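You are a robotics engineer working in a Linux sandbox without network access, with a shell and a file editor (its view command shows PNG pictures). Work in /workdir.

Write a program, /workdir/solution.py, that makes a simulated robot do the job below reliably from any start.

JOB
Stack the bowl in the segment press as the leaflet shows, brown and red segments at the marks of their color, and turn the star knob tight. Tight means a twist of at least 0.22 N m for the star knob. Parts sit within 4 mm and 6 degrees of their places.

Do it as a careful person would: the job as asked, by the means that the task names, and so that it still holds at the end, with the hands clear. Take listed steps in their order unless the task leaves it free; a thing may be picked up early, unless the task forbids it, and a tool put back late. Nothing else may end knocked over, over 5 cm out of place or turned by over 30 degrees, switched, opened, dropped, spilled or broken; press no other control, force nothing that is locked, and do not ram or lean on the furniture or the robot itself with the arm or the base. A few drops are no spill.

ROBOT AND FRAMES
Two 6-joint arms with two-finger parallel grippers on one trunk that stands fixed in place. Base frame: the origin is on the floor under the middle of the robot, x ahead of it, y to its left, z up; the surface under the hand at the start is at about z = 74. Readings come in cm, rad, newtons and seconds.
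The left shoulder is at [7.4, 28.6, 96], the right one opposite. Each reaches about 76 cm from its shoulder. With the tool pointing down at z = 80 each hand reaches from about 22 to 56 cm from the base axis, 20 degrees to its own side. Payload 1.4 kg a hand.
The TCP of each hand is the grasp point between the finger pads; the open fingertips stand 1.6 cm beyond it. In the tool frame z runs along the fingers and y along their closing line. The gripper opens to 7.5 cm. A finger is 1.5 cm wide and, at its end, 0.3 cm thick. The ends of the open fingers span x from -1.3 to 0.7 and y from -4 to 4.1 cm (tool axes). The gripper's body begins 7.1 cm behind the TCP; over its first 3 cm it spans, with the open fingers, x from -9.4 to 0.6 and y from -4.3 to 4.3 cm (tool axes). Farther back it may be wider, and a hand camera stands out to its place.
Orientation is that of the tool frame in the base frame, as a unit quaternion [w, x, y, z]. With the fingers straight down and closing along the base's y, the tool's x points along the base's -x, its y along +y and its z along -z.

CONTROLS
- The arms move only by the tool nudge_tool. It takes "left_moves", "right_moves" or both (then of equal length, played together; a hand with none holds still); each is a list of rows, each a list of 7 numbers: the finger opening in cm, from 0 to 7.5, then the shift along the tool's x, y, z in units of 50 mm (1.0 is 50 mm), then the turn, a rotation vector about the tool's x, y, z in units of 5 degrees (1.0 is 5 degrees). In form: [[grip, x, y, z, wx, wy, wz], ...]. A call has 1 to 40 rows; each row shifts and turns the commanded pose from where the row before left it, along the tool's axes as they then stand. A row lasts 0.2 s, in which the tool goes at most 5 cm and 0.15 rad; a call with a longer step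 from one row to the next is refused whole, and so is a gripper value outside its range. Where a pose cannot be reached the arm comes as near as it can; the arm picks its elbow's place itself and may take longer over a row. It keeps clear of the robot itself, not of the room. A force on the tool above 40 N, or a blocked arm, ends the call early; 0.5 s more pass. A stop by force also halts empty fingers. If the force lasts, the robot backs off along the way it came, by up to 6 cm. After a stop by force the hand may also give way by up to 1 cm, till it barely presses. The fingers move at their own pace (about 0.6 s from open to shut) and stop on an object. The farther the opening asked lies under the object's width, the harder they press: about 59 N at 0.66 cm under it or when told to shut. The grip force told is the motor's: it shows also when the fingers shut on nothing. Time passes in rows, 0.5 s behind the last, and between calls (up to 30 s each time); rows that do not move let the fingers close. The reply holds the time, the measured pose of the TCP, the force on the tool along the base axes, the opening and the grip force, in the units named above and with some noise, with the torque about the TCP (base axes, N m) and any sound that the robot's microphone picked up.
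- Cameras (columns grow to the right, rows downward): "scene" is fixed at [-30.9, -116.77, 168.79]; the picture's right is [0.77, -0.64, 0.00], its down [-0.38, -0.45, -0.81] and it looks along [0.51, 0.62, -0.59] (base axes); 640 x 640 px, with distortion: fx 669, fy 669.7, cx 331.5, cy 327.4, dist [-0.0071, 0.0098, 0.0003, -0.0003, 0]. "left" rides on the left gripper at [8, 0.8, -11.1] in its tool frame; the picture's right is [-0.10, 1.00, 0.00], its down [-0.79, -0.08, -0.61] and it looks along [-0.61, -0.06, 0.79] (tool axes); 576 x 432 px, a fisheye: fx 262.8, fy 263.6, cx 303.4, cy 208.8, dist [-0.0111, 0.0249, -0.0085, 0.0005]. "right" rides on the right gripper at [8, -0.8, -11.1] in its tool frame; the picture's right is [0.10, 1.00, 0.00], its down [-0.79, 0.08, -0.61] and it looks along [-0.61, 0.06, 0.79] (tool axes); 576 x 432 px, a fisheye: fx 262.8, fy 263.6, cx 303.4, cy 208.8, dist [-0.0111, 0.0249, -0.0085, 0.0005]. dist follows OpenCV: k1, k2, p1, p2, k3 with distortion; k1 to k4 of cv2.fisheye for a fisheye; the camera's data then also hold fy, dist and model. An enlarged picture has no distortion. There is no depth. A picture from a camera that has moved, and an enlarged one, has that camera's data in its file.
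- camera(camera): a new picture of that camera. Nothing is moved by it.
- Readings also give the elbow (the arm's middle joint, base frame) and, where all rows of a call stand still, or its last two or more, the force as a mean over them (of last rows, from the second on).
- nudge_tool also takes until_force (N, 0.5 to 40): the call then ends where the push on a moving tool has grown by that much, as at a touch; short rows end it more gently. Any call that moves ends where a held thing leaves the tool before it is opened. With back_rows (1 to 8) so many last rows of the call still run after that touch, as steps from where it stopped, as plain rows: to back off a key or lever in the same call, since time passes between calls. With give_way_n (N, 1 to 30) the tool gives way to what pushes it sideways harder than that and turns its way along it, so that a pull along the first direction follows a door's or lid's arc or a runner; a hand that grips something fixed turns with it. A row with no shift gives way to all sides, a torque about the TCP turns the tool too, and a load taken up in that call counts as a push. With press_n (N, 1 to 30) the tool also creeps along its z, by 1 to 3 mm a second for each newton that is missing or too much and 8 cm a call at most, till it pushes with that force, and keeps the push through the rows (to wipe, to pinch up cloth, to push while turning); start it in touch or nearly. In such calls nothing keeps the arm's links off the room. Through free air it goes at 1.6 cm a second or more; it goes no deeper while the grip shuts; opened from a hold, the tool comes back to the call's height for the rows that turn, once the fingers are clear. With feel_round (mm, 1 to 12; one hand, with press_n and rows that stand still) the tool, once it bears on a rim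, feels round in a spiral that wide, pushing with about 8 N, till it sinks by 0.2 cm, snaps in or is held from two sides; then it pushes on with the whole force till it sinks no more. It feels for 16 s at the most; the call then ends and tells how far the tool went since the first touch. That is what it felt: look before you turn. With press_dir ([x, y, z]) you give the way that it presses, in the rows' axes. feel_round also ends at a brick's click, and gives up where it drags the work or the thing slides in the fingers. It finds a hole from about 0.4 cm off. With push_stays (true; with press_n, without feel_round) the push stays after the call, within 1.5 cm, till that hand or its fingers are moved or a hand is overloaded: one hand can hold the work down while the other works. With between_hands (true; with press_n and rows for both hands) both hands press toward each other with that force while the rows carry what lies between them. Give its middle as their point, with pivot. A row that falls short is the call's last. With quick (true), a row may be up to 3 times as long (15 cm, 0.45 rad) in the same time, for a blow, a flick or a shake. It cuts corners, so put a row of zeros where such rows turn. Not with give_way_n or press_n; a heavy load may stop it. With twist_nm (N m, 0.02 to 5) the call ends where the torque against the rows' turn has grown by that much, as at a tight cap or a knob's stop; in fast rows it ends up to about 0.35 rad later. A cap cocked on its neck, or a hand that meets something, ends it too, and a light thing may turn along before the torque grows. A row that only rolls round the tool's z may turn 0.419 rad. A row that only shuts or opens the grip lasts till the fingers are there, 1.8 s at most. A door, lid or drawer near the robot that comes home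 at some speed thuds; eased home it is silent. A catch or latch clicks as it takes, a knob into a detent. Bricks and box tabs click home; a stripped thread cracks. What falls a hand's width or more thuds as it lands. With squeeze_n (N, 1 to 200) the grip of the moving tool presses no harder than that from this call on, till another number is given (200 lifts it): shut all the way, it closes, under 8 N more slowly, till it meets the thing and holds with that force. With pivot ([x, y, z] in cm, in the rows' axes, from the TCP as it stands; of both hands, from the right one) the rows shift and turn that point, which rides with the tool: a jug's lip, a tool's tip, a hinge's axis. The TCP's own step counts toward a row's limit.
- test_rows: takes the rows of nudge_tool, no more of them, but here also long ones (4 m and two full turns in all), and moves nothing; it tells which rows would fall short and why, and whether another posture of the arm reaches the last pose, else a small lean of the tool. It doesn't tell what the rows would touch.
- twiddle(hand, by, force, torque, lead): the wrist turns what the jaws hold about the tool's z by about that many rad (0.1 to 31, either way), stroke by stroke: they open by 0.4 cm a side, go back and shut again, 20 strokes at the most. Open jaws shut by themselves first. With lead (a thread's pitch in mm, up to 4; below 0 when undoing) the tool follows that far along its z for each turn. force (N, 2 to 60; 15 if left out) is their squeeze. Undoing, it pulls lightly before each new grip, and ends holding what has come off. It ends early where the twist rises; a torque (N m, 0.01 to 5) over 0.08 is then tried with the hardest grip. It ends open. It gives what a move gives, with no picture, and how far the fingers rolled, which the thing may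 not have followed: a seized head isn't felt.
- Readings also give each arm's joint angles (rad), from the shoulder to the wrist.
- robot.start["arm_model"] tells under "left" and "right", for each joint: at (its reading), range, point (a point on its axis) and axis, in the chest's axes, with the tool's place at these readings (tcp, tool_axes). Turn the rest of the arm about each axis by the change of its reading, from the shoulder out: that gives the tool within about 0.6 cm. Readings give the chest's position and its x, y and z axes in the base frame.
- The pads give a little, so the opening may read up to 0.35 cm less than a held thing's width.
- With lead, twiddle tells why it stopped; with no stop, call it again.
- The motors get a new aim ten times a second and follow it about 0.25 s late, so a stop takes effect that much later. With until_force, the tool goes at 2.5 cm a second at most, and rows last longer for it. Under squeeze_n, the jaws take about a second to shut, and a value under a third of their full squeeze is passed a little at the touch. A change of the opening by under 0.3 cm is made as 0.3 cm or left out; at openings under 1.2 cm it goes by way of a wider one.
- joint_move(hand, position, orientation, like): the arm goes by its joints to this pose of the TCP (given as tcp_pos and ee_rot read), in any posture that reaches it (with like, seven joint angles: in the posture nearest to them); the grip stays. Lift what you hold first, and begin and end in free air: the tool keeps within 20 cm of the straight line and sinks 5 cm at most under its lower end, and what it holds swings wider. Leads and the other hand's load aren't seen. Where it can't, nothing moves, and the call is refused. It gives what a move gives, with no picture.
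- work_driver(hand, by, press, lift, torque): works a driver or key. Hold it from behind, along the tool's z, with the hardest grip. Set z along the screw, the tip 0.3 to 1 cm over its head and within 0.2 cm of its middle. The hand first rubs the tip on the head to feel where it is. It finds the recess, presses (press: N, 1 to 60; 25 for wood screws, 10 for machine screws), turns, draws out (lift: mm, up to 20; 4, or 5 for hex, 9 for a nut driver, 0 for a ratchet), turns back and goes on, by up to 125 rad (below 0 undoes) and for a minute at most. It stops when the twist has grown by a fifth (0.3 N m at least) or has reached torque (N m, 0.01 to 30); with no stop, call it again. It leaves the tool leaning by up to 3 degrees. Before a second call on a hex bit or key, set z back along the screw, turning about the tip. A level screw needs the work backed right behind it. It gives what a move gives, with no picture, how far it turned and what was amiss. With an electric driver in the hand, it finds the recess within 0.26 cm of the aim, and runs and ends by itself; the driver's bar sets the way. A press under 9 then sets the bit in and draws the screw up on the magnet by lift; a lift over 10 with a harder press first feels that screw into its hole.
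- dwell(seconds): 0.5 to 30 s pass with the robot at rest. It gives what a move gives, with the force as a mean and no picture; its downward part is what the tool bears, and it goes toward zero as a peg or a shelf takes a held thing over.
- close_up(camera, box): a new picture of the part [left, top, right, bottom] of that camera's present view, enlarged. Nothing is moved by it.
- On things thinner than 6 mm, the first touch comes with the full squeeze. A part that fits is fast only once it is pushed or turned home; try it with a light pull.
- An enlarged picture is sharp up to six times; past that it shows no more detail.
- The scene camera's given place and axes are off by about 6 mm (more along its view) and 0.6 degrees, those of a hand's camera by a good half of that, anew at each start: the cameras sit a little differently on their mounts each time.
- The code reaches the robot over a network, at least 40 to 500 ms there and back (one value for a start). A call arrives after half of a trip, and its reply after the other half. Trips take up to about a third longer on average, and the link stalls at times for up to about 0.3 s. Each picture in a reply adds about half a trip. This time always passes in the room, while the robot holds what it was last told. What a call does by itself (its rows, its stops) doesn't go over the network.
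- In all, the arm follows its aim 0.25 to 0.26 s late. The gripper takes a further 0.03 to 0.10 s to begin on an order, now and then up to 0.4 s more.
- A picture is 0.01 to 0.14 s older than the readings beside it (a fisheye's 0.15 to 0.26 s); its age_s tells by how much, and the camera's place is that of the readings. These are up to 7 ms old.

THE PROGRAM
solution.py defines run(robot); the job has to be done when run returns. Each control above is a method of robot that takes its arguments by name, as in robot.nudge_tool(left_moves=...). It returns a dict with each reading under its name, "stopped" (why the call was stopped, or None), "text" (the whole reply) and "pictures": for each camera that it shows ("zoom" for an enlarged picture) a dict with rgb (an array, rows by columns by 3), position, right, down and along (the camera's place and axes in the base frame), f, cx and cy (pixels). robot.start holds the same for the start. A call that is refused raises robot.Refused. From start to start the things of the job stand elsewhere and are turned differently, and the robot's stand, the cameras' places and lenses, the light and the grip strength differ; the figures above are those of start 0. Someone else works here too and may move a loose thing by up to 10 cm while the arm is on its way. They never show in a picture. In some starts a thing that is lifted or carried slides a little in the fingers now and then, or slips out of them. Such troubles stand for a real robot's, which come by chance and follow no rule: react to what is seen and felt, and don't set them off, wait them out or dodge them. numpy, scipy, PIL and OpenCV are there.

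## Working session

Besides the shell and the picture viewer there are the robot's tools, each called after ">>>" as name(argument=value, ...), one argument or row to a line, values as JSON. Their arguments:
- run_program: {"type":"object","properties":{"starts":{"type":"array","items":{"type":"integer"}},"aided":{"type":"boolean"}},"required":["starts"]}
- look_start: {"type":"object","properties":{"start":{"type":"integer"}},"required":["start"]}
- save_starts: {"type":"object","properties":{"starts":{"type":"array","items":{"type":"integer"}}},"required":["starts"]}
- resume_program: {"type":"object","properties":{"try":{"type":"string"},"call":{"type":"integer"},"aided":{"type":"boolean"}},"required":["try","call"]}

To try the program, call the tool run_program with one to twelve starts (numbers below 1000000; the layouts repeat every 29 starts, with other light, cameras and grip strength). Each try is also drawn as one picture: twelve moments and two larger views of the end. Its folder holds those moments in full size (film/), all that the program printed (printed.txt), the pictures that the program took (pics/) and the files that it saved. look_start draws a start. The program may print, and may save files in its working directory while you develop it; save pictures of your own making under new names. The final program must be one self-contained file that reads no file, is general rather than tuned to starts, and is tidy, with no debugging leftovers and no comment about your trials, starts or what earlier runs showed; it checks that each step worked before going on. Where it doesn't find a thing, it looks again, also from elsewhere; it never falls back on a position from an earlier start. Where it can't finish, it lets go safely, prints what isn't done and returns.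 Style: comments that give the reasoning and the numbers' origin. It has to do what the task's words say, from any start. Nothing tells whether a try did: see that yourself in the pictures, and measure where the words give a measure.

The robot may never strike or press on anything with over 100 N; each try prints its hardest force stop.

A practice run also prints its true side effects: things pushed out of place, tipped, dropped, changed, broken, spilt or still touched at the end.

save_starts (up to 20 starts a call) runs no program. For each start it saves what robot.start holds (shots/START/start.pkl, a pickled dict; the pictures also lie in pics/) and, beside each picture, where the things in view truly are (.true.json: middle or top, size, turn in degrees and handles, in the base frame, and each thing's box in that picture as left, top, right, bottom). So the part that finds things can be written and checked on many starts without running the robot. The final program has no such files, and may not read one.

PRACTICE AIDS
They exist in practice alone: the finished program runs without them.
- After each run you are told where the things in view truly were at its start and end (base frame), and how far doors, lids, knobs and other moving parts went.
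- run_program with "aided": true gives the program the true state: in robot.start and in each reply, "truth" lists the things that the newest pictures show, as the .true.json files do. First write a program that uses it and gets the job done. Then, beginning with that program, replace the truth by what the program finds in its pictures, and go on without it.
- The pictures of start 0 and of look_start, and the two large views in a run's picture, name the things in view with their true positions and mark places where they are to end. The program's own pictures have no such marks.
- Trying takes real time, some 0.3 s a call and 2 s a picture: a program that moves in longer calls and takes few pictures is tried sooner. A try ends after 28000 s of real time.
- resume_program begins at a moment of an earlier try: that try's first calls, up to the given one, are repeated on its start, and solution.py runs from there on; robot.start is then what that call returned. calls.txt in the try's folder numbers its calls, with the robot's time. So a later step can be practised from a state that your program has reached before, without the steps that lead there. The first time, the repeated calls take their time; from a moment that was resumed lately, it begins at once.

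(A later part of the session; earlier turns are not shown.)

```bash
cd /workdir/dev; sed -n 75,242p src/30_view.py; cat both.sh
```

```text
        size, distance = int(2 * radius * scale) + 1, norm(point - self.eye)
        camera = pose(turn_onto(self.pose[:3, 2], unit(point - self.eye)) @ self.pose[:3, :3], self.eye)
        part = View(np.zeros((size, size, 3)), scale * distance, [size // 2] * 2, camera, self.grey)
        pixels = self.project(self.eye + 10 * part.rays(np.stack(np.mgrid[:size, :size][::-1], -1)))
        shrink = self.scale(point) / scale
        source = cv2.GaussianBlur(self.rgb, (0, 0), 0.4 * shrink) if shrink > 1.5 else self.rgb
        part.rgb = cv2.remap(source, pixels.astype(np.float32), None, cv2.INTER_LINEAR, None, cv2.BORDER_REPLICATE)
        part.blind = (~self.shows(pixels, 1)).astype(np.uint8)
        return part

    @property
    def eye(self):
        return self.pose[:3, 3]

    def project(self, points):
        local = (np.asarray(points, float) - self.eye) @ self.pose[:3, :3]
        return self.centre + self.f * local[..., :2] / np.maximum(local[..., 2:], 0.5)

    def rays(self, pixels):
        flat = (np.asarray(pixels, float) - self.centre) / self.f
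        return unit(np.concatenate([flat, np.ones_like(flat[..., :1])], -1)) @ self.pose[:3, :3].T

    def on_level(self, pixels, z):
        rays = self.rays(pixels)
        return self.eye + rays * ((z - self.eye[2]) / rays[..., 2:])

    def scale(self, point):
        """Pixels per cm at a point."""
        return self.f / max((point - self.eye) @ self.pose[:3, 2], 0.5)

    def shows(self, pixels, border=3):
        inside = ((pixels > border) & (pixels < self.size - 1 - border)).all(-1)
        index = np.clip(pixels, 0, self.size - 1).astype(int)
        return inside & (self.blind[index[..., 1], index[..., 0]] == 0)

    def silhouette(self, solids, T, first=None):
        """A mask of the solids, or of the first so many of them."""
        mask = np.zeros((self.size, self.size), np.uint8)
        for corners in solids.corners[:first]:
            pixels = np.clip(self.project(carry(T, corners)), -4000, 4000)
            cv2.fillConvexPoly(mask, cv2.convexHull(np.round(pixels * 4).astype(np.int32)), 1, shift=2)
        return mask

    def contrast(self, pixels, normals):
        """How strong an edge with that normal is at those pixels; crossing edges count against it."""
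        where = pixels.astype(np.float32)
        dx, dy = (cv2.remap(s, where, None, cv2.INTER_LINEAR) for s in self.slopes)
        nx, ny = normals[..., :1].astype(np.float32), normals[..., 1:].astype(np.float32)
        across, along = dx * nx + dy * ny, dy * nx - dx * ny
        return np.sqrt(np.maximum((across ** 2).sum(-1) - 2 * (along ** 2).sum(-1), 0))


class Outline:
    """The edge points of a posed shape that a view shows, with their normals in the picture."""

    def __init__(self, view, shape, T, hiders=(), most=700):
        index, outer = shape.visible(carry(inverse(T), view.eye))
        keep = view.shows(view.project(carry(T, shape.points[index])))
        for solids, where in hiders:
            back = inverse(where)
            keep &= ~solids.hides(carry(back @ T, shape.points[index]), carry(back, view.eye), 0.03)
        stride = int(keep.sum()) // most + 1
        self.index, self.outer = index[keep][::stride], outer[keep][::stride]
        self.points = carry(T, shape.points[self.index])
        self.pixels = view.project(self.points)
        along = shape.along[self.index] @ T[:3, :3].T
        self.normals = unit(view.project(self.points + 0.01 * along) - self.pixels)[:, ::-1] * [1, -1]
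        # The points of an edge that runs along the line of sight crowd together, so they count for less.
        self.weights = np.linalg.norm(np.cross(along, unit(self.points - view.eye)), axis=1) + 0.01
        self.view, self.origin = view, T[:3, 3]

    def __len__(self):
        return len(self.index)

    def jacobian(self):
        """How far each point moves along its normal for a step of the shape (see nudged)."""
        view = self.view
        local = (self.points - view.eye) @ view.pose[:3, :3]
        outward = -(self.normals * local[:, :2]).sum(1) / local[:, 2]
        push = (view.f / local[:, 2:] * np.c_[self.normals, outward]) @ view.pose[:3, :3].T
        return np.c_[push, np.cross(self.points - self.origin, push)]

    def edges(self, reach):
        """The picture's edges on each normal: their offsets in pixels, and weights from 0 to 1."""
        offsets = np.arange(-reach - 1, reach + 2)
        pixels = self.pixels[:, None] + offsets[None, :, None] * self.normals[:, None]
        along = 2.0 * (self.normals[:, ::-1] * [1, -1])[:, None]
        strength = sum(self.view.contrast(pixels + k * along, self.normals[:, None]) for k in (-1, 0, 1)) / 3
        before, here, after = strength[:, :-2], strength[:, 1:-1], strength[:, 2:]
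        peak = (here > before) & (here >= after) & self.view.shows(pixels[:, 1:-1])
        fine = 0.5 * (before - after) / np.minimum(before - 2 * here + after, -1e-6)
        # After the blur, a step of 10 % in tone rises by 0.025 a pixel; grain stays under half of that.
        return offsets[1:-1] + np.clip(fine, -0.5, 0.5), peak * here ** 2 / (here ** 2 + 0.02 ** 2) * (here > 0.006)


class Fit:
    """A pose found in a picture. match is the share of the visible edge points that lie on an edge."""

    def __init__(self, T, match=0.0, count=0, information=None):
        self.pose, self.match, self.count, self.information = T, match, count, information
        self.score = 0.0


def fit_edges(view, shape, guess, spread, reach=8, hiders=(), prior=None):
    """Pull a shape's edges onto the picture's, first softly from reach pixels away, then sharply.

    spread (six values, as a step) tells how far the pose may be from prior, which is guess unless given.
    """
    T, prior = guess, guess if prior is None else prior
    stiffness = np.diag(1 / np.square(spread)) if np.ndim(spread) == 1 else np.linalg.inv(spread)
    widths = np.geomspace(max(reach / 2, 1.2), 0.9, 3 if reach < 8 else 4)
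    for width in widths:
        outline = Outline(view, shape, T, hiders)
        if len(outline) < 12:
            return Fit(guess)
        offsets, weights = outline.edges(int(2.5 * width) + 2)
        J, step, pull = outline.jacobian(), np.zeros(6), gap(T, prior)
        # Neighbouring points share their errors, so all of them count as 40 independent ones at the most.
        share = min(1.0, 40 / len(outline)) / width ** 2
        for _ in range(8):
            near = weights * np.exp(-0.5 * ((offsets - (J @ step)[:, None]) / width) ** 2)
            total = near.sum(1)
            target = (near * offsets).sum(1) / np.maximum(total, 1e-9)
            trust = share * outline.weights * total / (total + 0.25)
            information = J.T @ (trust[:, None] * J)
            step = np.linalg.solve(information + stiffness, J.T @ (trust * target) + stiffness @ pull)
        T = nudged(T, step)
    hits = (weights * (np.abs(offsets - (J @ step)[:, None]) < 1.6)).max(1)
    # One long edge fits almost anywhere, so the direction that fits worst counts as well.
    ways = np.round(np.arctan2(*outline.normals.T) / (np.pi / 4)) % 4
    shares = [outline.weights * (ways == way) / outline.weights.sum() for way in range(4)]
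    worst = min(hits @ share / share.sum() for share in shares if share.sum() > 0.1)
    return Fit(T, float(0.6 * hits @ sum(shares) + 0.4 * worst), len(outline), information)


def edge_scores(outline, shifts, width):
    """The share of an outline that lies on the picture's edges, for each shift in pixels."""
    sectors = np.round(np.arctan2(outline.normals[:, 1], outline.normals[:, 0]) / (np.pi / 8)).astype(int) % 8
    scores = np.zeros(len(shifts))
    for sector in np.unique(sectors):
        where = (outline.pixels[sectors == sector][:, None] + shifts).astype(np.float32)
        scores += cv2.remap(outline.view.edge_map(sector, width), where, None, cv2.INTER_NEAREST).sum(0)
    return scores / max(len(outline), 1)


def square_grid(reach, step):
    line = step * np.arange(-(reach // step), reach // step + 1)
    return np.stack(np.meshgrid(line, line), -1).reshape(-1, 2)


def swung(view, T, pixels):
    """T moved across the line of sight by so many pixels."""
    centre = view.project(T[:3, 3])
    return pose(T[:3, :3], view.eye + view.rays(centre + pixels) * norm(T[:3, 3] - view.eye))


def slide_onto_edges(view, shape, guess, reach, hiders=(), tries=3):
    """Poses within reach cm across the line of sight at which the shape's edges fit best."""
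    pixel_reach = reach * view.scale(guess[:3, 3])
    step = max(2, int(pixel_reach / 25))
    shifts = square_grid(pixel_reach, step)
    scores = edge_scores(Outline(view, shape, guess, hiders, most=220), shifts, step // 2 * 2 + 3)
    found = []
    for _ in range(tries):
        best = shifts[scores.argmax()]
        scores[np.linalg.norm(shifts - best, axis=1) < max(8, pixel_reach / 6)] = -1
        found.append(swung(view, guess, best))
    return found
export OMP_NUM_THREADS=1 OPENBLAS_NUM_THREADS=1; rm -f /tmp/a.png /tmp/b.png /tmp/c.png; (python3 t_find.py 9_7 10_3 10_23 10_8 > /tmp/o1 2>&1 & OUT=/tmp/b.png python3 t_find.py 10_14 10_15 10_17 10_25 10_28 > /tmp/o2 2>&1; wait); cat /tmp/o1 /tmp/o2 | grep -v board
cd /tmp; python3 -c "
from PIL import Image
a=Image.open('a.png');b=Image.open('b.png');c=Image.new('RGB',(a.width,a.height+b.height));c.paste(a,(0,0));c.paste(b,(0,a.height));c.save('c.png');print(c.size)"
```

```bash
cd /workdir/dev; wc -l src/*
```

```text
    84 src/10_geometry.py
   118 src/20_shapes.py
   242 src/30_view.py
    87 src/35_press.py
   120 src/37_parts.py
   271 src/38_find.py
   104 src/40_chain.py
    39 src/45_hand.py
   265 src/50_arm.py
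   123 src/55_room.py
   176 src/60_plan.py
   231 src/70_sight.py
   262 src/80_job.py
  2122 total
```

```bash
cd /workdir/dev; cat src/80_job.py
```

```text
# ---------------------------------------------------------------------------------------------
# The job: carrying the parts to their seats in the leaflet's order.
# ---------------------------------------------------------------------------------------------
def leaflet():
    """The seats, step by step. Heights add up from the parts' own; a ring meets the spider's step at its rim."""
    pockets = [Seat(kind, FLOOR, 6.69, angle, DIVIDER_TOP)
               for kind, angle in zip([PADAUK, MAPLE, WALNUT, MAPLE] * 3, POCKETS)]
    rings = [[Seat(kind, 4.8 + 1.9 * level, rim=5.75 + 1.93 * level)] for level, kind in enumerate(RINGS)]
    return [pockets[::2], pockets[1::2], [Seat(SPIDER, 3.3, angle=60 * DEG)], *rings,
            [Seat(DISC, 10.6)], [Seat(WASHER, 13.6)], [Seat(KNOB, 15.1)]]


class Slipped(Exception):
    """The part has left the fingers."""


class Job(Lookout):
    def __init__(self, robot):
        super().__init__(robot)
        self.steps = leaflet()

    def open_seats(self):
        """The empty seats of the first step that is not done."""
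        return next(filter(None, ([seat for seat in step if seat.thing is None] for step in self.steps)), [])

    def work(self):
        for _ in range(90):
            seats = self.open_seats()
            if not seats:
                return
            plan = self.choose(seats)
            try:
                if self.pick(plan):
                    self.deliver(plan)
            except Slipped:
                plan.thing.pose, plan.thing.lost = plan.arm.tool @ inverse(plan.grip), True
                plan.arm.set_grip(plan.pinch.width + plan.spare(plan.seat)[0])
                plan.arm.glide(shift(Z * 2) @ plan.arm.tool)
        raise Stuck("too many attempts failed")

    def choose(self, seats):
        """The cheapest carry that serves these seats. A part that lies loose on the press goes first."""
        room = self.room
        for thing in room.things:
            wanted = any(seat.kind is thing.kind for seat in seats)
            if thing.lost and (wanted or thing.pose is not None) and not thing.hunted:
                self.hunt(thing)
                thing.hunted = thing.lost
        things = [t for t in room.things if t.seat is None and not t.lost and any(s.kind is t.kind for s in seats)]
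        things = [t for t in things if norm((t.pose - room.press)[:2, 3]) < 9.5] or things
        plans = []
        for effort in range(3):
            for thing in sorted(things, key=lambda t: norm((t.pose - room.press)[:2, 3]) + 20 * t.failures):
                plans.append(Plan(room, thing, self.seats_for(thing, seats), effort))
                if effort and plans[-1].cost < np.inf:
                    break
            best = min(plans, key=lambda plan: plan.cost + 3 * plan.thing.failures, default=None)
            if best and best.cost < (np.inf if effort else 1.7 * CARRY_COST):
                return best
        raise Stuck(f"no way was found to bring a {seats[0].kind.name} to the press")

    def seats_for(self, thing, seats):
        loose = [t.body for t in self.room.things if t.seat is None and not t.lost and t is not thing]
        return [seat for seat in seats if seat.kind is thing.kind
                and all(apart((seat.kind.solids, self.room.press @ seat.pose), body, 0.1) > -0.1 for body in loose)]

    def pick(self, plan):
        """Take the thing as planned and lift it. Returns whether the fingers closed on it."""
        arm, thing, kind, width = plan.arm, plan.thing, plan.thing.kind, plan.pinch.width
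        thing.failures += 1
        arm.grip = width + plan.spare()[0]
        for _ in range(3):
            expected = thing.pose @ plan.grip
            if not self.travel(arm, arm.joints_for(shift(approach(kind, thing.pose, expected)) @ expected)):
                return False
            self.observe(arm, arm.look_round(), thing)
            plan.obstacles, tool = self.room.obstacles(thing), thing.pose @ plan.grip
            miss = gap(expected, tool)
            if thing.lost or norm(miss[3:]) > 0.3 or not plan.is_clear(arm, thing.pose, plan.grip, width):
                thing.failures -= 0.7
                return False
            if norm(miss[:3]) < 1.2:
                break
        away = approach(kind, thing.pose, tool)
        stopped = arm.glide(shift(2.5 * unit(away)) @ tool, still=0, free=False) or arm.glide(shift(0.25 * Z) @ tool)
        if not stopped:
            arm.settle(tool, 0.12)
            grip = inverse(thing.pose) @ arm.tool
            # Closing centres the part.
            plan.grip = grip @ shift(Y * carry(inverse(grip) @ plan.grip, Z * TIP)[1])
            arm.set_grip(0.0, squeeze_n=kind.squeeze)
        if stopped or not self.holds(plan):
            arm.set_grip(width + plan.spare()[0])
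            arm.glide(shift(away) @ arm.tool)
            return False
        arm.glide(shift(Z * HOVER) @ arm.tool)
        return True

    def holds(self, plan):
        return max(plan.pinch.width - 0.9, 0.2) < plan.arm.opening < plan.pinch.width + 0.7

    def inspect(self, plan, doubt):
        """Make sure that the part is still held, and see how. Returns the picture."""
        if plan.arm.interrupted:
            plan.arm.set_grip(0.0)
        if not self.holds(plan):
            raise Slipped
        view = plan.arm.look_round()
        self.see_held(view, plan, doubt)
        return view

    def deliver(self, plan):
        """Bring the held part to where it is to go. If the grip will not do for that, plan anew with it."""
        arm, thing, aside = plan.arm, plan.thing, False
        for _ in range(6):
            self.inspect(plan, -1)
            tool = self.release_pose(plan)
            if aside or not plan.is_clear(arm, tool @ inverse(plan.grip), plan.grip, plan.pinch.width, plan.seat):
                self.replan(plan, aside)
                tool = self.release_pose(plan)
            above = shift(Z * (plan.seat.arrival if plan.seat else HOVER)) @ tool
            q = arm.joints_for(above)
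            arrived = self.travel(arm, q if arm.leeway(q) > 0.03 else arm.nearest(above, arm.joints), thing, plan.grip)
            if arrived and (self.insert(plan) if plan.seat else self.lay_down(plan)):
                return
            aside = not arm.interrupted
        raise Stuck(f"the {thing.kind.name} could not be put down")

    def release_pose(self, plan):
        """The tool's pose for letting go, with the grip as it truly is."""
        kind = plan.thing.kind
        if plan.seat:
            return kind.like(self.room.press @ plan.seat.pose, plan.tool @ inverse(plan.grip)) @ plan.grip
        T = plan.target
        return shift(Z * (BOARD + kind.drop(T) - T[2, 3])) @ kind.like(T, plan.tool @ inverse(plan.grip)) @ plan.grip

    def replan(self, plan, aside):
        seats = self.seats_for(plan.thing, self.open_seats())
        for effort in range(3):
            other = Plan(self.room, plan.thing, seats, effort, plan, aside)
            if other.cost < np.inf:
                plan.seat, plan.tool, plan.target, plan.effort = other.seat, other.tool, other.target, effort
                return
        raise Stuck(f"no place was found for the {plan.thing.kind.name} in the hand")

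    def lay_down(self, plan):
        arm, thing, kind = plan.arm, plan.thing, plan.thing.kind
        self.observe(arm, self.inspect(plan, 0.05), held=thing)
        arm.glide(shift(Z * (BOARD + kind.drop(thing.pose) - thing.pose[2, 3])) @ arm.tool, 0.25, free=False)
        T = arm.tool @ inverse(plan.grip)
        R = turn_onto(T[:3, :3] @ kind.nearest_rest(T)[0], -Z) @ T[:3, :3]
        thing.pose = pose(R, [*T[:2, 3], BOARD + kind.drop(R)])
        arm.set_grip(plan.pinch.width + plan.spare()[0])
        arm.glide(shift(approach(kind, thing.pose, arm.tool)) @ arm.tool)
        self.observe(arm, arm.look_round(), thing)
        thing.failures = 0
        return True

    def sight(self, plan, doubt=0.2):
        """From one picture: the grip, and the pose that the part is to have in its seat."""
        arm, thing = plan.arm, plan.thing
        press = self.see_press(arm, self.inspect(plan, doubt), thing)
        thing.pose = arm.tool @ inverse(plan.grip)
        return thing.kind.like((self.room.press if press is None else press) @ plan.seat.pose, thing.pose)

    def steer(self, plan, goal, **options):
        """A small move of the held part toward a pose, judged at the middle of its underside."""
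        point = carry(plan.arm.tool @ inverse(plan.grip), -Z * plan.thing.kind.half)
        return plan.arm.correct(goal @ plan.grip, point=point, **options)

    def line_up(self, plan, target, offset):
        """Come down to the gate in short steps, so that most joints keep their way while errors are taken out."""
        thing, up = plan.thing, plan.seat.gate
        plan.arm.glide(shift(Z * (up + 1.0) + offset) @ target @ plan.grip)
        for height in (0.6, 0.25, 0, 0, 0, 0, None):
            target = self.sight(plan)
            below = shift(-Z * thing.kind.half)
            miss = gap(thing.pose @ below, target @ shift(Z * up) @ below) + [*offset, 0, 0, 0]
            say("gate", miss * [10, 10, 10, 57, 57, 57])
            if height is None or norm(miss[:2]) < plan.seat.play and norm(miss[3:]) < 0.03 and miss[2] > -0.45:
                break
            if not self.steer(plan, shift(offset) @ target @ shift(Z * (up + height))) and not height:
                break
        return target

    def enter(self, plan, target, offset):
        """Go down past the rim. Returns the seat's pose as seen anew, and whether the part went in.

        The arm presses with 15 N for each cm that it is held back, so it is led by half a cm at the most.
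        """
        arm, seat = plan.arm, plan.seat
        end, stalls = max(seat.gate - 1.3, 0), 0
        while stalls < 2 and self.height(plan, target) > end + 0.12:
            before = self.height(plan, target)
            self.steer(plan, shift(offset) @ target @ shift(Z * max(before - 0.5, end - 0.08)), pace=0.12, free=False)
            stalls += self.height(plan, target) > before - 0.12
            say("  step", gap(arm.tool @ inverse(plan.grip), target @ shift(Z * end)) * MM, arm.force)
        for width in (0.3, 0.0):
            target = self.sight(plan)
            say("down", gap(plan.thing.pose, target @ shift(Z * end)) * MM)
            if self.height(plan, target) < end + (0.45 if end else 0.25):
                return target, True
            if not (width and seat.on_rod):
                break
            arm.feel(-Z, 5, width)
        return target, False

    def height(self, plan, target):
        return (inverse(target) @ plan.arm.tool @ inverse(plan.grip))[2, 3]

    def insert(self, plan):
        """Put the held part into its seat and let go. Returns False if it is still held, over the seat."""
        arm, thing, kind, seat = plan.arm, plan.thing, plan.thing.kind, plan.seat
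        for attempt in range(5):
            offset = polar(0.08 * (attempt > 1), 2.1 * attempt)
            target = self.line_up(plan, self.sight(plan, 0.03 - 0.1 * attempt), offset)
            target, entered = self.enter(plan, target, offset)
            if entered:
                break
            arm.glide(shift(Z * seat.arrival) @ target @ plan.grip)
        else:
            return False
        if kind is KNOB:
            return self.tighten(plan)
        while self.height(plan, target) > 0.15:
            before = self.height(plan, target)
            arm.glide(shift(Z * (0.5 if before > 1 else -0.08)) @ target @ plan.grip, 0.2, free=False)
            if self.height(plan, target) > before - 0.15:
                break
        if seat.gate > 1.3:
            target = self.sight(plan)
            say("seat", gap(thing.pose, target) * MM, arm.force)
        arm.set_grip(plan.pinch.width + plan.spare(seat)[0])
        arm.glide(shift(Z * max(HOVER, approach(kind, target, arm.tool)[2])) @ arm.tool, free=False)
        thing.pose = target
        self.confirm(arm, thing, seat)
        return True

    def confirm(self, arm, thing, seat):
        """Count a part as seated if a picture shows it well within the 4 mm and 6 degrees allowed."""
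        point = thing.pose[:3, 3]
        for other in itertools.chain([False], self.visit(arm, point, 20, 2)):
            view = arm.look_round()
            fit, miss = self.sits(arm, view, thing, seat)
            say("LEFT", thing.kind.name, miss * MM, fit.match, fit.count)
            notefit("left", view, thing.kind.name, fit)
            if fit.match > 0.5 and norm(miss[:3]) < 0.32 and norm(miss[3:]) < 0.08:
                thing.seat, seat.thing = thing.kind.like(seat.pose, inverse(self.room.press) @ fit.pose), thing
                return
        thing.lost = True

    def tighten(self, plan):
        raise Stuck("knob")


def run(robot):
    job = Job(robot)
    try:
        job.prepare()
        job.work()
    except Stuck as reason:
        print("Not done:", reason)
```

```bash
cd /workdir/dev; cat src/10_geometry.py src/20_shapes.py src/37_parts.py
```

```text
import collections
import functools
import itertools

import cv2
import numpy as np
from scipy.spatial import ConvexHull
from scipy.spatial.transform import Rotation

# ---------------------------------------------------------------------------------------------
# Rigid motions. Lengths are in cm, angles in rad, poses are 4 x 4 matrices.
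# ---------------------------------------------------------------------------------------------
X, Y, Z = np.eye(3)
DEG = np.pi / 180


def unit(v):
    v = np.asarray(v, float)
    return v / np.maximum(np.linalg.norm(v, axis=-1, keepdims=True), 1e-12)


def norm(v):
    return float(np.linalg.norm(v))


def turn(vector):
    """The rotation matrix of a rotation vector."""
    return cv2.Rodrigues(np.asarray(vector, float).copy())[0]


def turn_vector(matrix):
    return Rotation.from_matrix(matrix).as_rotvec()


def turn_onto(a, b):
    """The least rotation that takes direction a to direction b."""
    axis = np.cross(a, b)
    return turn(unit(axis) * np.arctan2(norm(axis), np.dot(a, b)))


def pose(rotation=None, place=(0, 0, 0)):
    out = np.eye(4)
    if rotation is not None:
        out[:3, :3] = rotation
    out[:3, 3] = place
    return out


def shift(place):
    return pose(None, place)


def spin(vector):
    return pose(turn(vector))


def inverse(T):
    return np.linalg.inv(T)


def carry(T, points):
    return np.asarray(points, float) @ T[:3, :3].T + T[:3, 3]


def nudged(T, step):
    """T shifted by step[:3] and turned about its own origin by step[3:], both in the outer axes."""
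    return pose(turn(step[3:]) @ T[:3, :3], T[:3, 3] + step[:3])


def gap(T, goal):
    """The step for which nudged(T, step) is the goal."""
    return np.r_[goal[:3, 3] - T[:3, 3], turn_vector(goal[:3, :3] @ T[:3, :3].T)]


def polar(radius, angle, z=0.0):
    return np.array([radius * np.cos(angle), radius * np.sin(angle), z])


def wrap(angle, period=2 * np.pi):
    return (angle + period / 2) % period - period / 2


def yaw_of(T):
    return np.arctan2(T[1, 0], T[0, 0])
# ---------------------------------------------------------------------------------------------
# Shapes: edges to be matched with pictures, and convex solids that hide or hinder.
# ---------------------------------------------------------------------------------------------
class Solids:
    """A union of convex solids, each given by its corner points."""

    def __init__(self, corners):
        self.corners = [np.asarray(c, float) for c in corners]
        planes = [np.unique(ConvexHull(c).equations.round(4), axis=0) for c in self.corners]
        most = max(len(p) for p in planes)
        self.planes = np.array([np.vstack([p, np.repeat(p[:1], most - len(p), 0)]) for p in planes])
        self.points = np.vstack(self.corners)
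        self.low, self.high = self.points.min(0), self.points.max(0)
        self.middle = (self.low + self.high) / 2
        self.radius = float(np.linalg.norm(self.points - self.middle, axis=1).max())

    def skin(self):
        """Points along the edges and across the faces, closer together on small things."""
        spacing, points = np.clip(self.radius / 11, 0.55, 8), [self.points]
        for corners in self.corners:
            for a, b in {tuple(sorted(pair)) for face in ConvexHull(corners).simplices
                         for pair in zip(face, np.roll(face, 1))}:
                points.append(np.linspace(corners[a], corners[b], int(norm(corners[a] - corners[b]) / spacing) + 2))
        points = np.vstack(points)
        return points[np.unique(np.round(points / (0.5 * spacing)), axis=0, return_index=True)[1]]

    def distance(self, points):
        """A lower bound of each point's distance from the solids; negative inside."""
        return (self.planes[:, :, :3] @ points.T + self.planes[:, :, 3:]).max(1).min(0)

    def hides(self, points, eye, grown=-0.03):
        """Which points are hidden from the eye. Shrunk a little, a solid spares its own edges."""
        at_point = self.planes[:, :, :3] @ points.T + self.planes[:, :, 3:] - grown
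        at_eye = (self.planes[:, :, :3] @ eye + self.planes[:, :, 3] - grown)[:, :, None]
        slope = at_eye - at_point
        cut = -at_point / np.where(np.abs(slope) < 1e-9, 1e-9, slope)
        enter = np.where(slope <= -1e-9, cut, 0).max(1)
        leave = np.where(slope > -1e-9, cut, 1).min(1)
        return (enter < leave).any(0)


def apart(body, other, most):
    """The distance between two bodies, or most if it is more. A body is a pair of solids and their pose."""
    (a, A), (b, B) = body, other
    T = inverse(A) @ B
    if norm(np.maximum(np.abs(carry(T, b.middle) - a.middle) - (a.high - a.middle), 0)) < b.radius + most:
        for solids, points in ((a, carry(T, b.skin)), (b, carry(inverse(T), a.skin))):
            points = points[((points > solids.low - most) & (points < solids.high + most)).all(1)]
            most = min(most, solids.distance(points).min()) if len(points) and most > 0 else most
    return most


class Shape:
    """Edges are (start, end, one face's normal, the other's, round); a round one shows only as an outline."""

    def __init__(self, edges, solids, spacing=0.2):
        rows = []
        for a, b, n1, n2, is_round in edges:
            count = max(1, round(norm(b - a) / spacing))
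            for t in (np.arange(count) + 0.5) / count:
                rows.append(np.r_[a + t * (b - a), unit(b - a), unit(n1), unit(n2), is_round])
        rows = np.array(rows)
        self.points, self.along, self.n1, self.n2 = (rows[:, i:i + 3] for i in (0, 3, 6, 9))
        self.round = rows[:, 12] > 0
        self.solids = Solids(solids)
        self.corners = self.solids.points
        self.radius = float(np.linalg.norm(self.corners, axis=1).max())

    def visible(self, eye):
        """The numbers of the edge points that the eye sees, and which of them lie on the outline."""
        sight = unit(eye - self.points)
        front1, front2 = (sight * self.n1).sum(1) > 0, (sight * self.n2).sum(1) > 0
        outline = front1 != front2
        index = np.flatnonzero(np.where(self.round, outline, front1 | front2))
        index = index[~self.solids.hides(self.points[index], eye)]
        return index, outline[index]


def prism_corners(polygon, low, high):
    return np.array([[x, y, z] for z in (low, high) for x, y in polygon])


def box(x0, x1, y0, y1, low, high):
    return prism_corners(rectangle(x0, x1, y0, y1), low, high)


def prism_edges(polygon, low, high):
    """The edges of a counter-clockwise polygon drawn out along z."""
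    p = np.c_[polygon, np.zeros(len(polygon))]
    sides = unit(np.cross(np.roll(p, -1, 0) - p, Z))
    edges = []
    for i, a in enumerate(p):
        b = p[(i + 1) % len(p)]
        edges += [(a + low * Z, b + low * Z, sides[i], -Z, False), (a + high * Z, b + high * Z, sides[i], Z, False),
                  (a + low * Z, a + high * Z, sides[i], sides[i - 1], sides[i] @ sides[i - 1] > np.cos(25 * DEG))]
    return edges


def regular(radius, sides=24, phase=0.0):
    return [polar(radius, phase + 2 * np.pi * i / sides)[:2] for i in range(sides)]


def rectangle(x0, x1, y0, y1):
    return [(x0, y0), (x1, y0), (x1, y1), (x0, y1)]


def painted(polygon, z, facing=Z):
    """The border of a mark or a hole on a level face."""
    p = np.c_[polygon, np.full(len(polygon), z)]
    return [(a, b, facing, facing, False) for a, b in zip(p, np.roll(p, -1, 0))]


def placed(T, edges):
    R = T[:3, :3]
    return [(carry(T, a), carry(T, b), R @ n1, R @ n2, r) for a, b, n1, n2, r in edges]


# ---------------------------------------------------------------------------------------------
# The loose parts. Each has its origin at half height, with z up as it sits in the press.
# ---------------------------------------------------------------------------------------------
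# The fingers close along a line through a point, on that width; their tips pass the point by depth.
Pinch = collections.namedtuple("Pinch", "point closing width depth cost")


class Kind:
    """A sort of part.

    folds: how often it repeats in a turn about z (0 if it is round). flips: whether upside down is the same.
    rests: the ways it can lie, as the direction that then points down; it may be put down in the first stands.
    slack: by how many degrees it may be let go tilted and still fall into the intended rest.
    """

    def __init__(self, name, colour, shape, folds, flips, rests, pinches, squeeze, slack=0, stands=1):
        self.name, self.colour, self.shape, self.folds, self.flips = name, colour, shape, folds, flips
        self.rests, self.squeeze, self.slack, self.stands = unit(rests), squeeze, slack, stands
        self.pinches = [Pinch(tuple(point), tuple(closing), *rest) for point, closing, *rest in pinches]
        self.solids, self.radius = shape.solids, shape.radius
        self.half = float(shape.corners[:, 2].max())
        steps = folds or 24
        self.symmetries = np.array([spin(Z * 2 * np.pi * k / steps) @ spin(X * np.pi * flip)
                                    for flip in range(1 + flips) for k in range(steps)])

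    def drop(self, T):
        """How far its lowest point lies under its origin."""
        return -float((self.shape.corners @ T[2, :3]).min())

    def lying(self, down, yaw):
        """The pose in which it lies on z = 0 with that direction down."""
        R = turn(Z * yaw) @ (turn(X * np.pi) if down[2] > 0.999 else turn_onto(down, -Z))
        return pose(R, Z * self.drop(R))

    def nearest_rest(self, T):
        """The rest that a pose is nearest to, as a direction of this very pose, and the angle to it."""
        down = -T[2, :3]
        rests = np.vstack([self.rests @ S[:3, :3].T for S in self.symmetries])
        best = rests[(rests @ down).argmax()]
        return best, float(np.arccos(min(best @ down, 1.0)))

    def like(self, T, model):
        """The description of pose T, among those that symmetry allows, which is nearest to a model pose."""
        T = max((T @ S for S in self.symmetries), key=lambda pose_: np.trace(model[:3, :3].T @ pose_[:3, :3]))
        return T if self.folds else T @ spin(Z * yaw_of(inverse(T) @ model))


def cylinder(radius, low, high, sides=24):
    return prism_edges(regular(radius, sides), low, high), [prism_corners(regular(radius, sides), low, high)]


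def segment_kind(wood):
    """A twelfth of a ring, with its long face toward +x."""
    polygon = [(-1.2, -1.195), (1.2, -1.84), (1.2, 1.84), (-1.2, 1.195)]
    shape = Shape(prism_edges(polygon, -1.1, 1.1), [prism_corners(polygon, -1.1, 1.1)], 0.15)
    # The fingertips end at half height, over the press's fence. The slanted faces give a poor hold.
    pinches = [(0 * X, X, 2.4, 0.05, 0), (0 * X, Z, 2.2, 0.25, 0), (0.1 * X, Y, 3.4, 0.25, 13)]
    return Kind(wood + " segment", wood, shape, 1, True, [-Z, polar(1, 105 * DEG), X, -X], pinches, 25, 20, 2)


def ring_kind(wood, outer, inner):
    """A twelve-sided ring, 1.9 high; outer and inner are the distances of its flats from the axis."""
    out, hole = (regular(r / np.cos(15 * DEG), 12, 15 * DEG) for r in (outer, inner))
    shape = Shape(prism_edges(out, -0.95, 0.95) + prism_edges(hole[::-1], -0.95, 0.95),
                  [prism_corners([out[k - 1], out[k], hole[k], hole[k - 1]], -0.95, 0.95) for k in range(12)])
    pinches = [(X * (outer + inner) / 2, X, outer - inner, depth, cost)
               for depth, cost in ((0.45, 0), (0.1, 2), (-0.2, 5))]
    return Kind(wood + " ring", wood, shape, 12, True, [-Z], pinches, 45)


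def spider_kind():
    """A hub with three fins, whose chamfered steps lie 1 mm inside the three rings."""
    low, profile, steps = -3.55, [(1.0, -3.55)], []
    for radius, top in ((5.1, -0.83), (4.0, 1.1), (3.0, 3.05)):
        corners = [(radius, low), (radius, top - 0.54), (radius - 0.32, top)]
        profile, steps, low = profile + corners, steps + [[(0, low), *corners, (0, top)]], top
    hub, solids = cylinder(1.13, -3.55, 3.55, 16)
    edges = [e for e in hub if e[1][2] > 0] + painted(regular(0.55, 12), 3.55)
    fin = [e for e in prism_edges(profile + [(1.0, low)], -0.31, 0.31) if max(e[0][0], e[1][0]) > 1.1]
    for angle in np.arange(3) * 120 * DEG:
        T = spin(Z * angle) @ spin(X * 90 * DEG)
        edges += placed(T, fin)
        solids += [carry(T, prism_corners(step, -0.31, 0.31)) for step in steps]
    pinches = [((r, 0, z), Y, 0.62, 0.6, cost) for r, z, cost in ((2.4, 1.2, 0), (2.9, -0.2, 0), (3.8, -1.6, 2))]
    lying = polar(np.cos(15 * DEG), 60 * DEG, np.sin(15 * DEG))
    return Kind("spider", "orange", Shape(edges, solids), 3, False, [-Z, lying], pinches, 45, 15, 2)


def disc_kind():
    (plate, plate_solid), (foot, foot_solid) = cylinder(4.17, -1.5, 0, 36), cylinder(2.38, 0.01, 1.5)
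    shape = Shape(plate + foot + painted(regular(0.55, 12), 1.5), plate_solid + foot_solid)
    pinches = [(0.75 * Z, X, 4.76, depth, cost) for depth, cost in ((0.3, 0), (0.0, 2))]
    return Kind("base disc", "walnut", shape, 0, False, [-Z], pinches, 35)


def washer_kind():
    edges, solids = cylinder(1.71, -0.75, 0.75)
    edges += painted(regular(0.57, 12), 0.75) + painted(regular(0.57, 12), -0.75, -Z)
    return Kind("washer", "steel", Shape(edges, solids, 0.1), 0, True, [-Z, X], [(0 * X, X, 3.42, 0.2, 0)], 25, 35)


def knob_kind():
    """A hub under a core with six lobes. Black on black, only its outline and its top's rim can be seen."""
    hub, solids = cylinder(0.95, -1.45, -0.15, 16)
    edges = [e for e in hub if e[1][2] < -1.4 or e[4]] + painted(regular(1.5), 1.38)
    solids.append(prism_corners(regular(1.45, 12), -0.15, 1.45))
    lobe, (lobe_solid,) = cylinder(0.69, -0.15, 1.3, 16)
    for angle in POCKETS[::2]:
        T = spin(Z * angle) @ shift(X * 1.69)
        edges += placed(T, [e[:4] + (True,) for e in lobe if e[0][0] + e[1][0] > -0.5])
        solids.append(carry(T, lobe_solid))
    return Kind("star knob", "black", Shape(edges, solids, 0.1), 6, False, [-Z, polar(1, 30 * DEG), Z],
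                [(0.55 * Z, X, 4.76, 0.7, 0)], 30, 10, 2)


MAPLE, WALNUT, PADAUK = (segment_kind(wood) for wood in ("maple", "walnut", "padauk"))
RINGS = [ring_kind("walnut", 7.6, 5.2), ring_kind("maple", 6.5, 4.1), ring_kind("padauk", 5.4, 3.1)]
SPIDER, DISC, WASHER, KNOB = spider_kind(), disc_kind(), washer_kind(), knob_kind()
# How many there are, the largest first: a piece of a ring could otherwise pass for a segment.
STOCK = {**dict.fromkeys([*RINGS, SPIDER, DISC], 1), MAPLE: 6, WALNUT: 3, PADAUK: 3, KNOB: 1, WASHER: 1}
```

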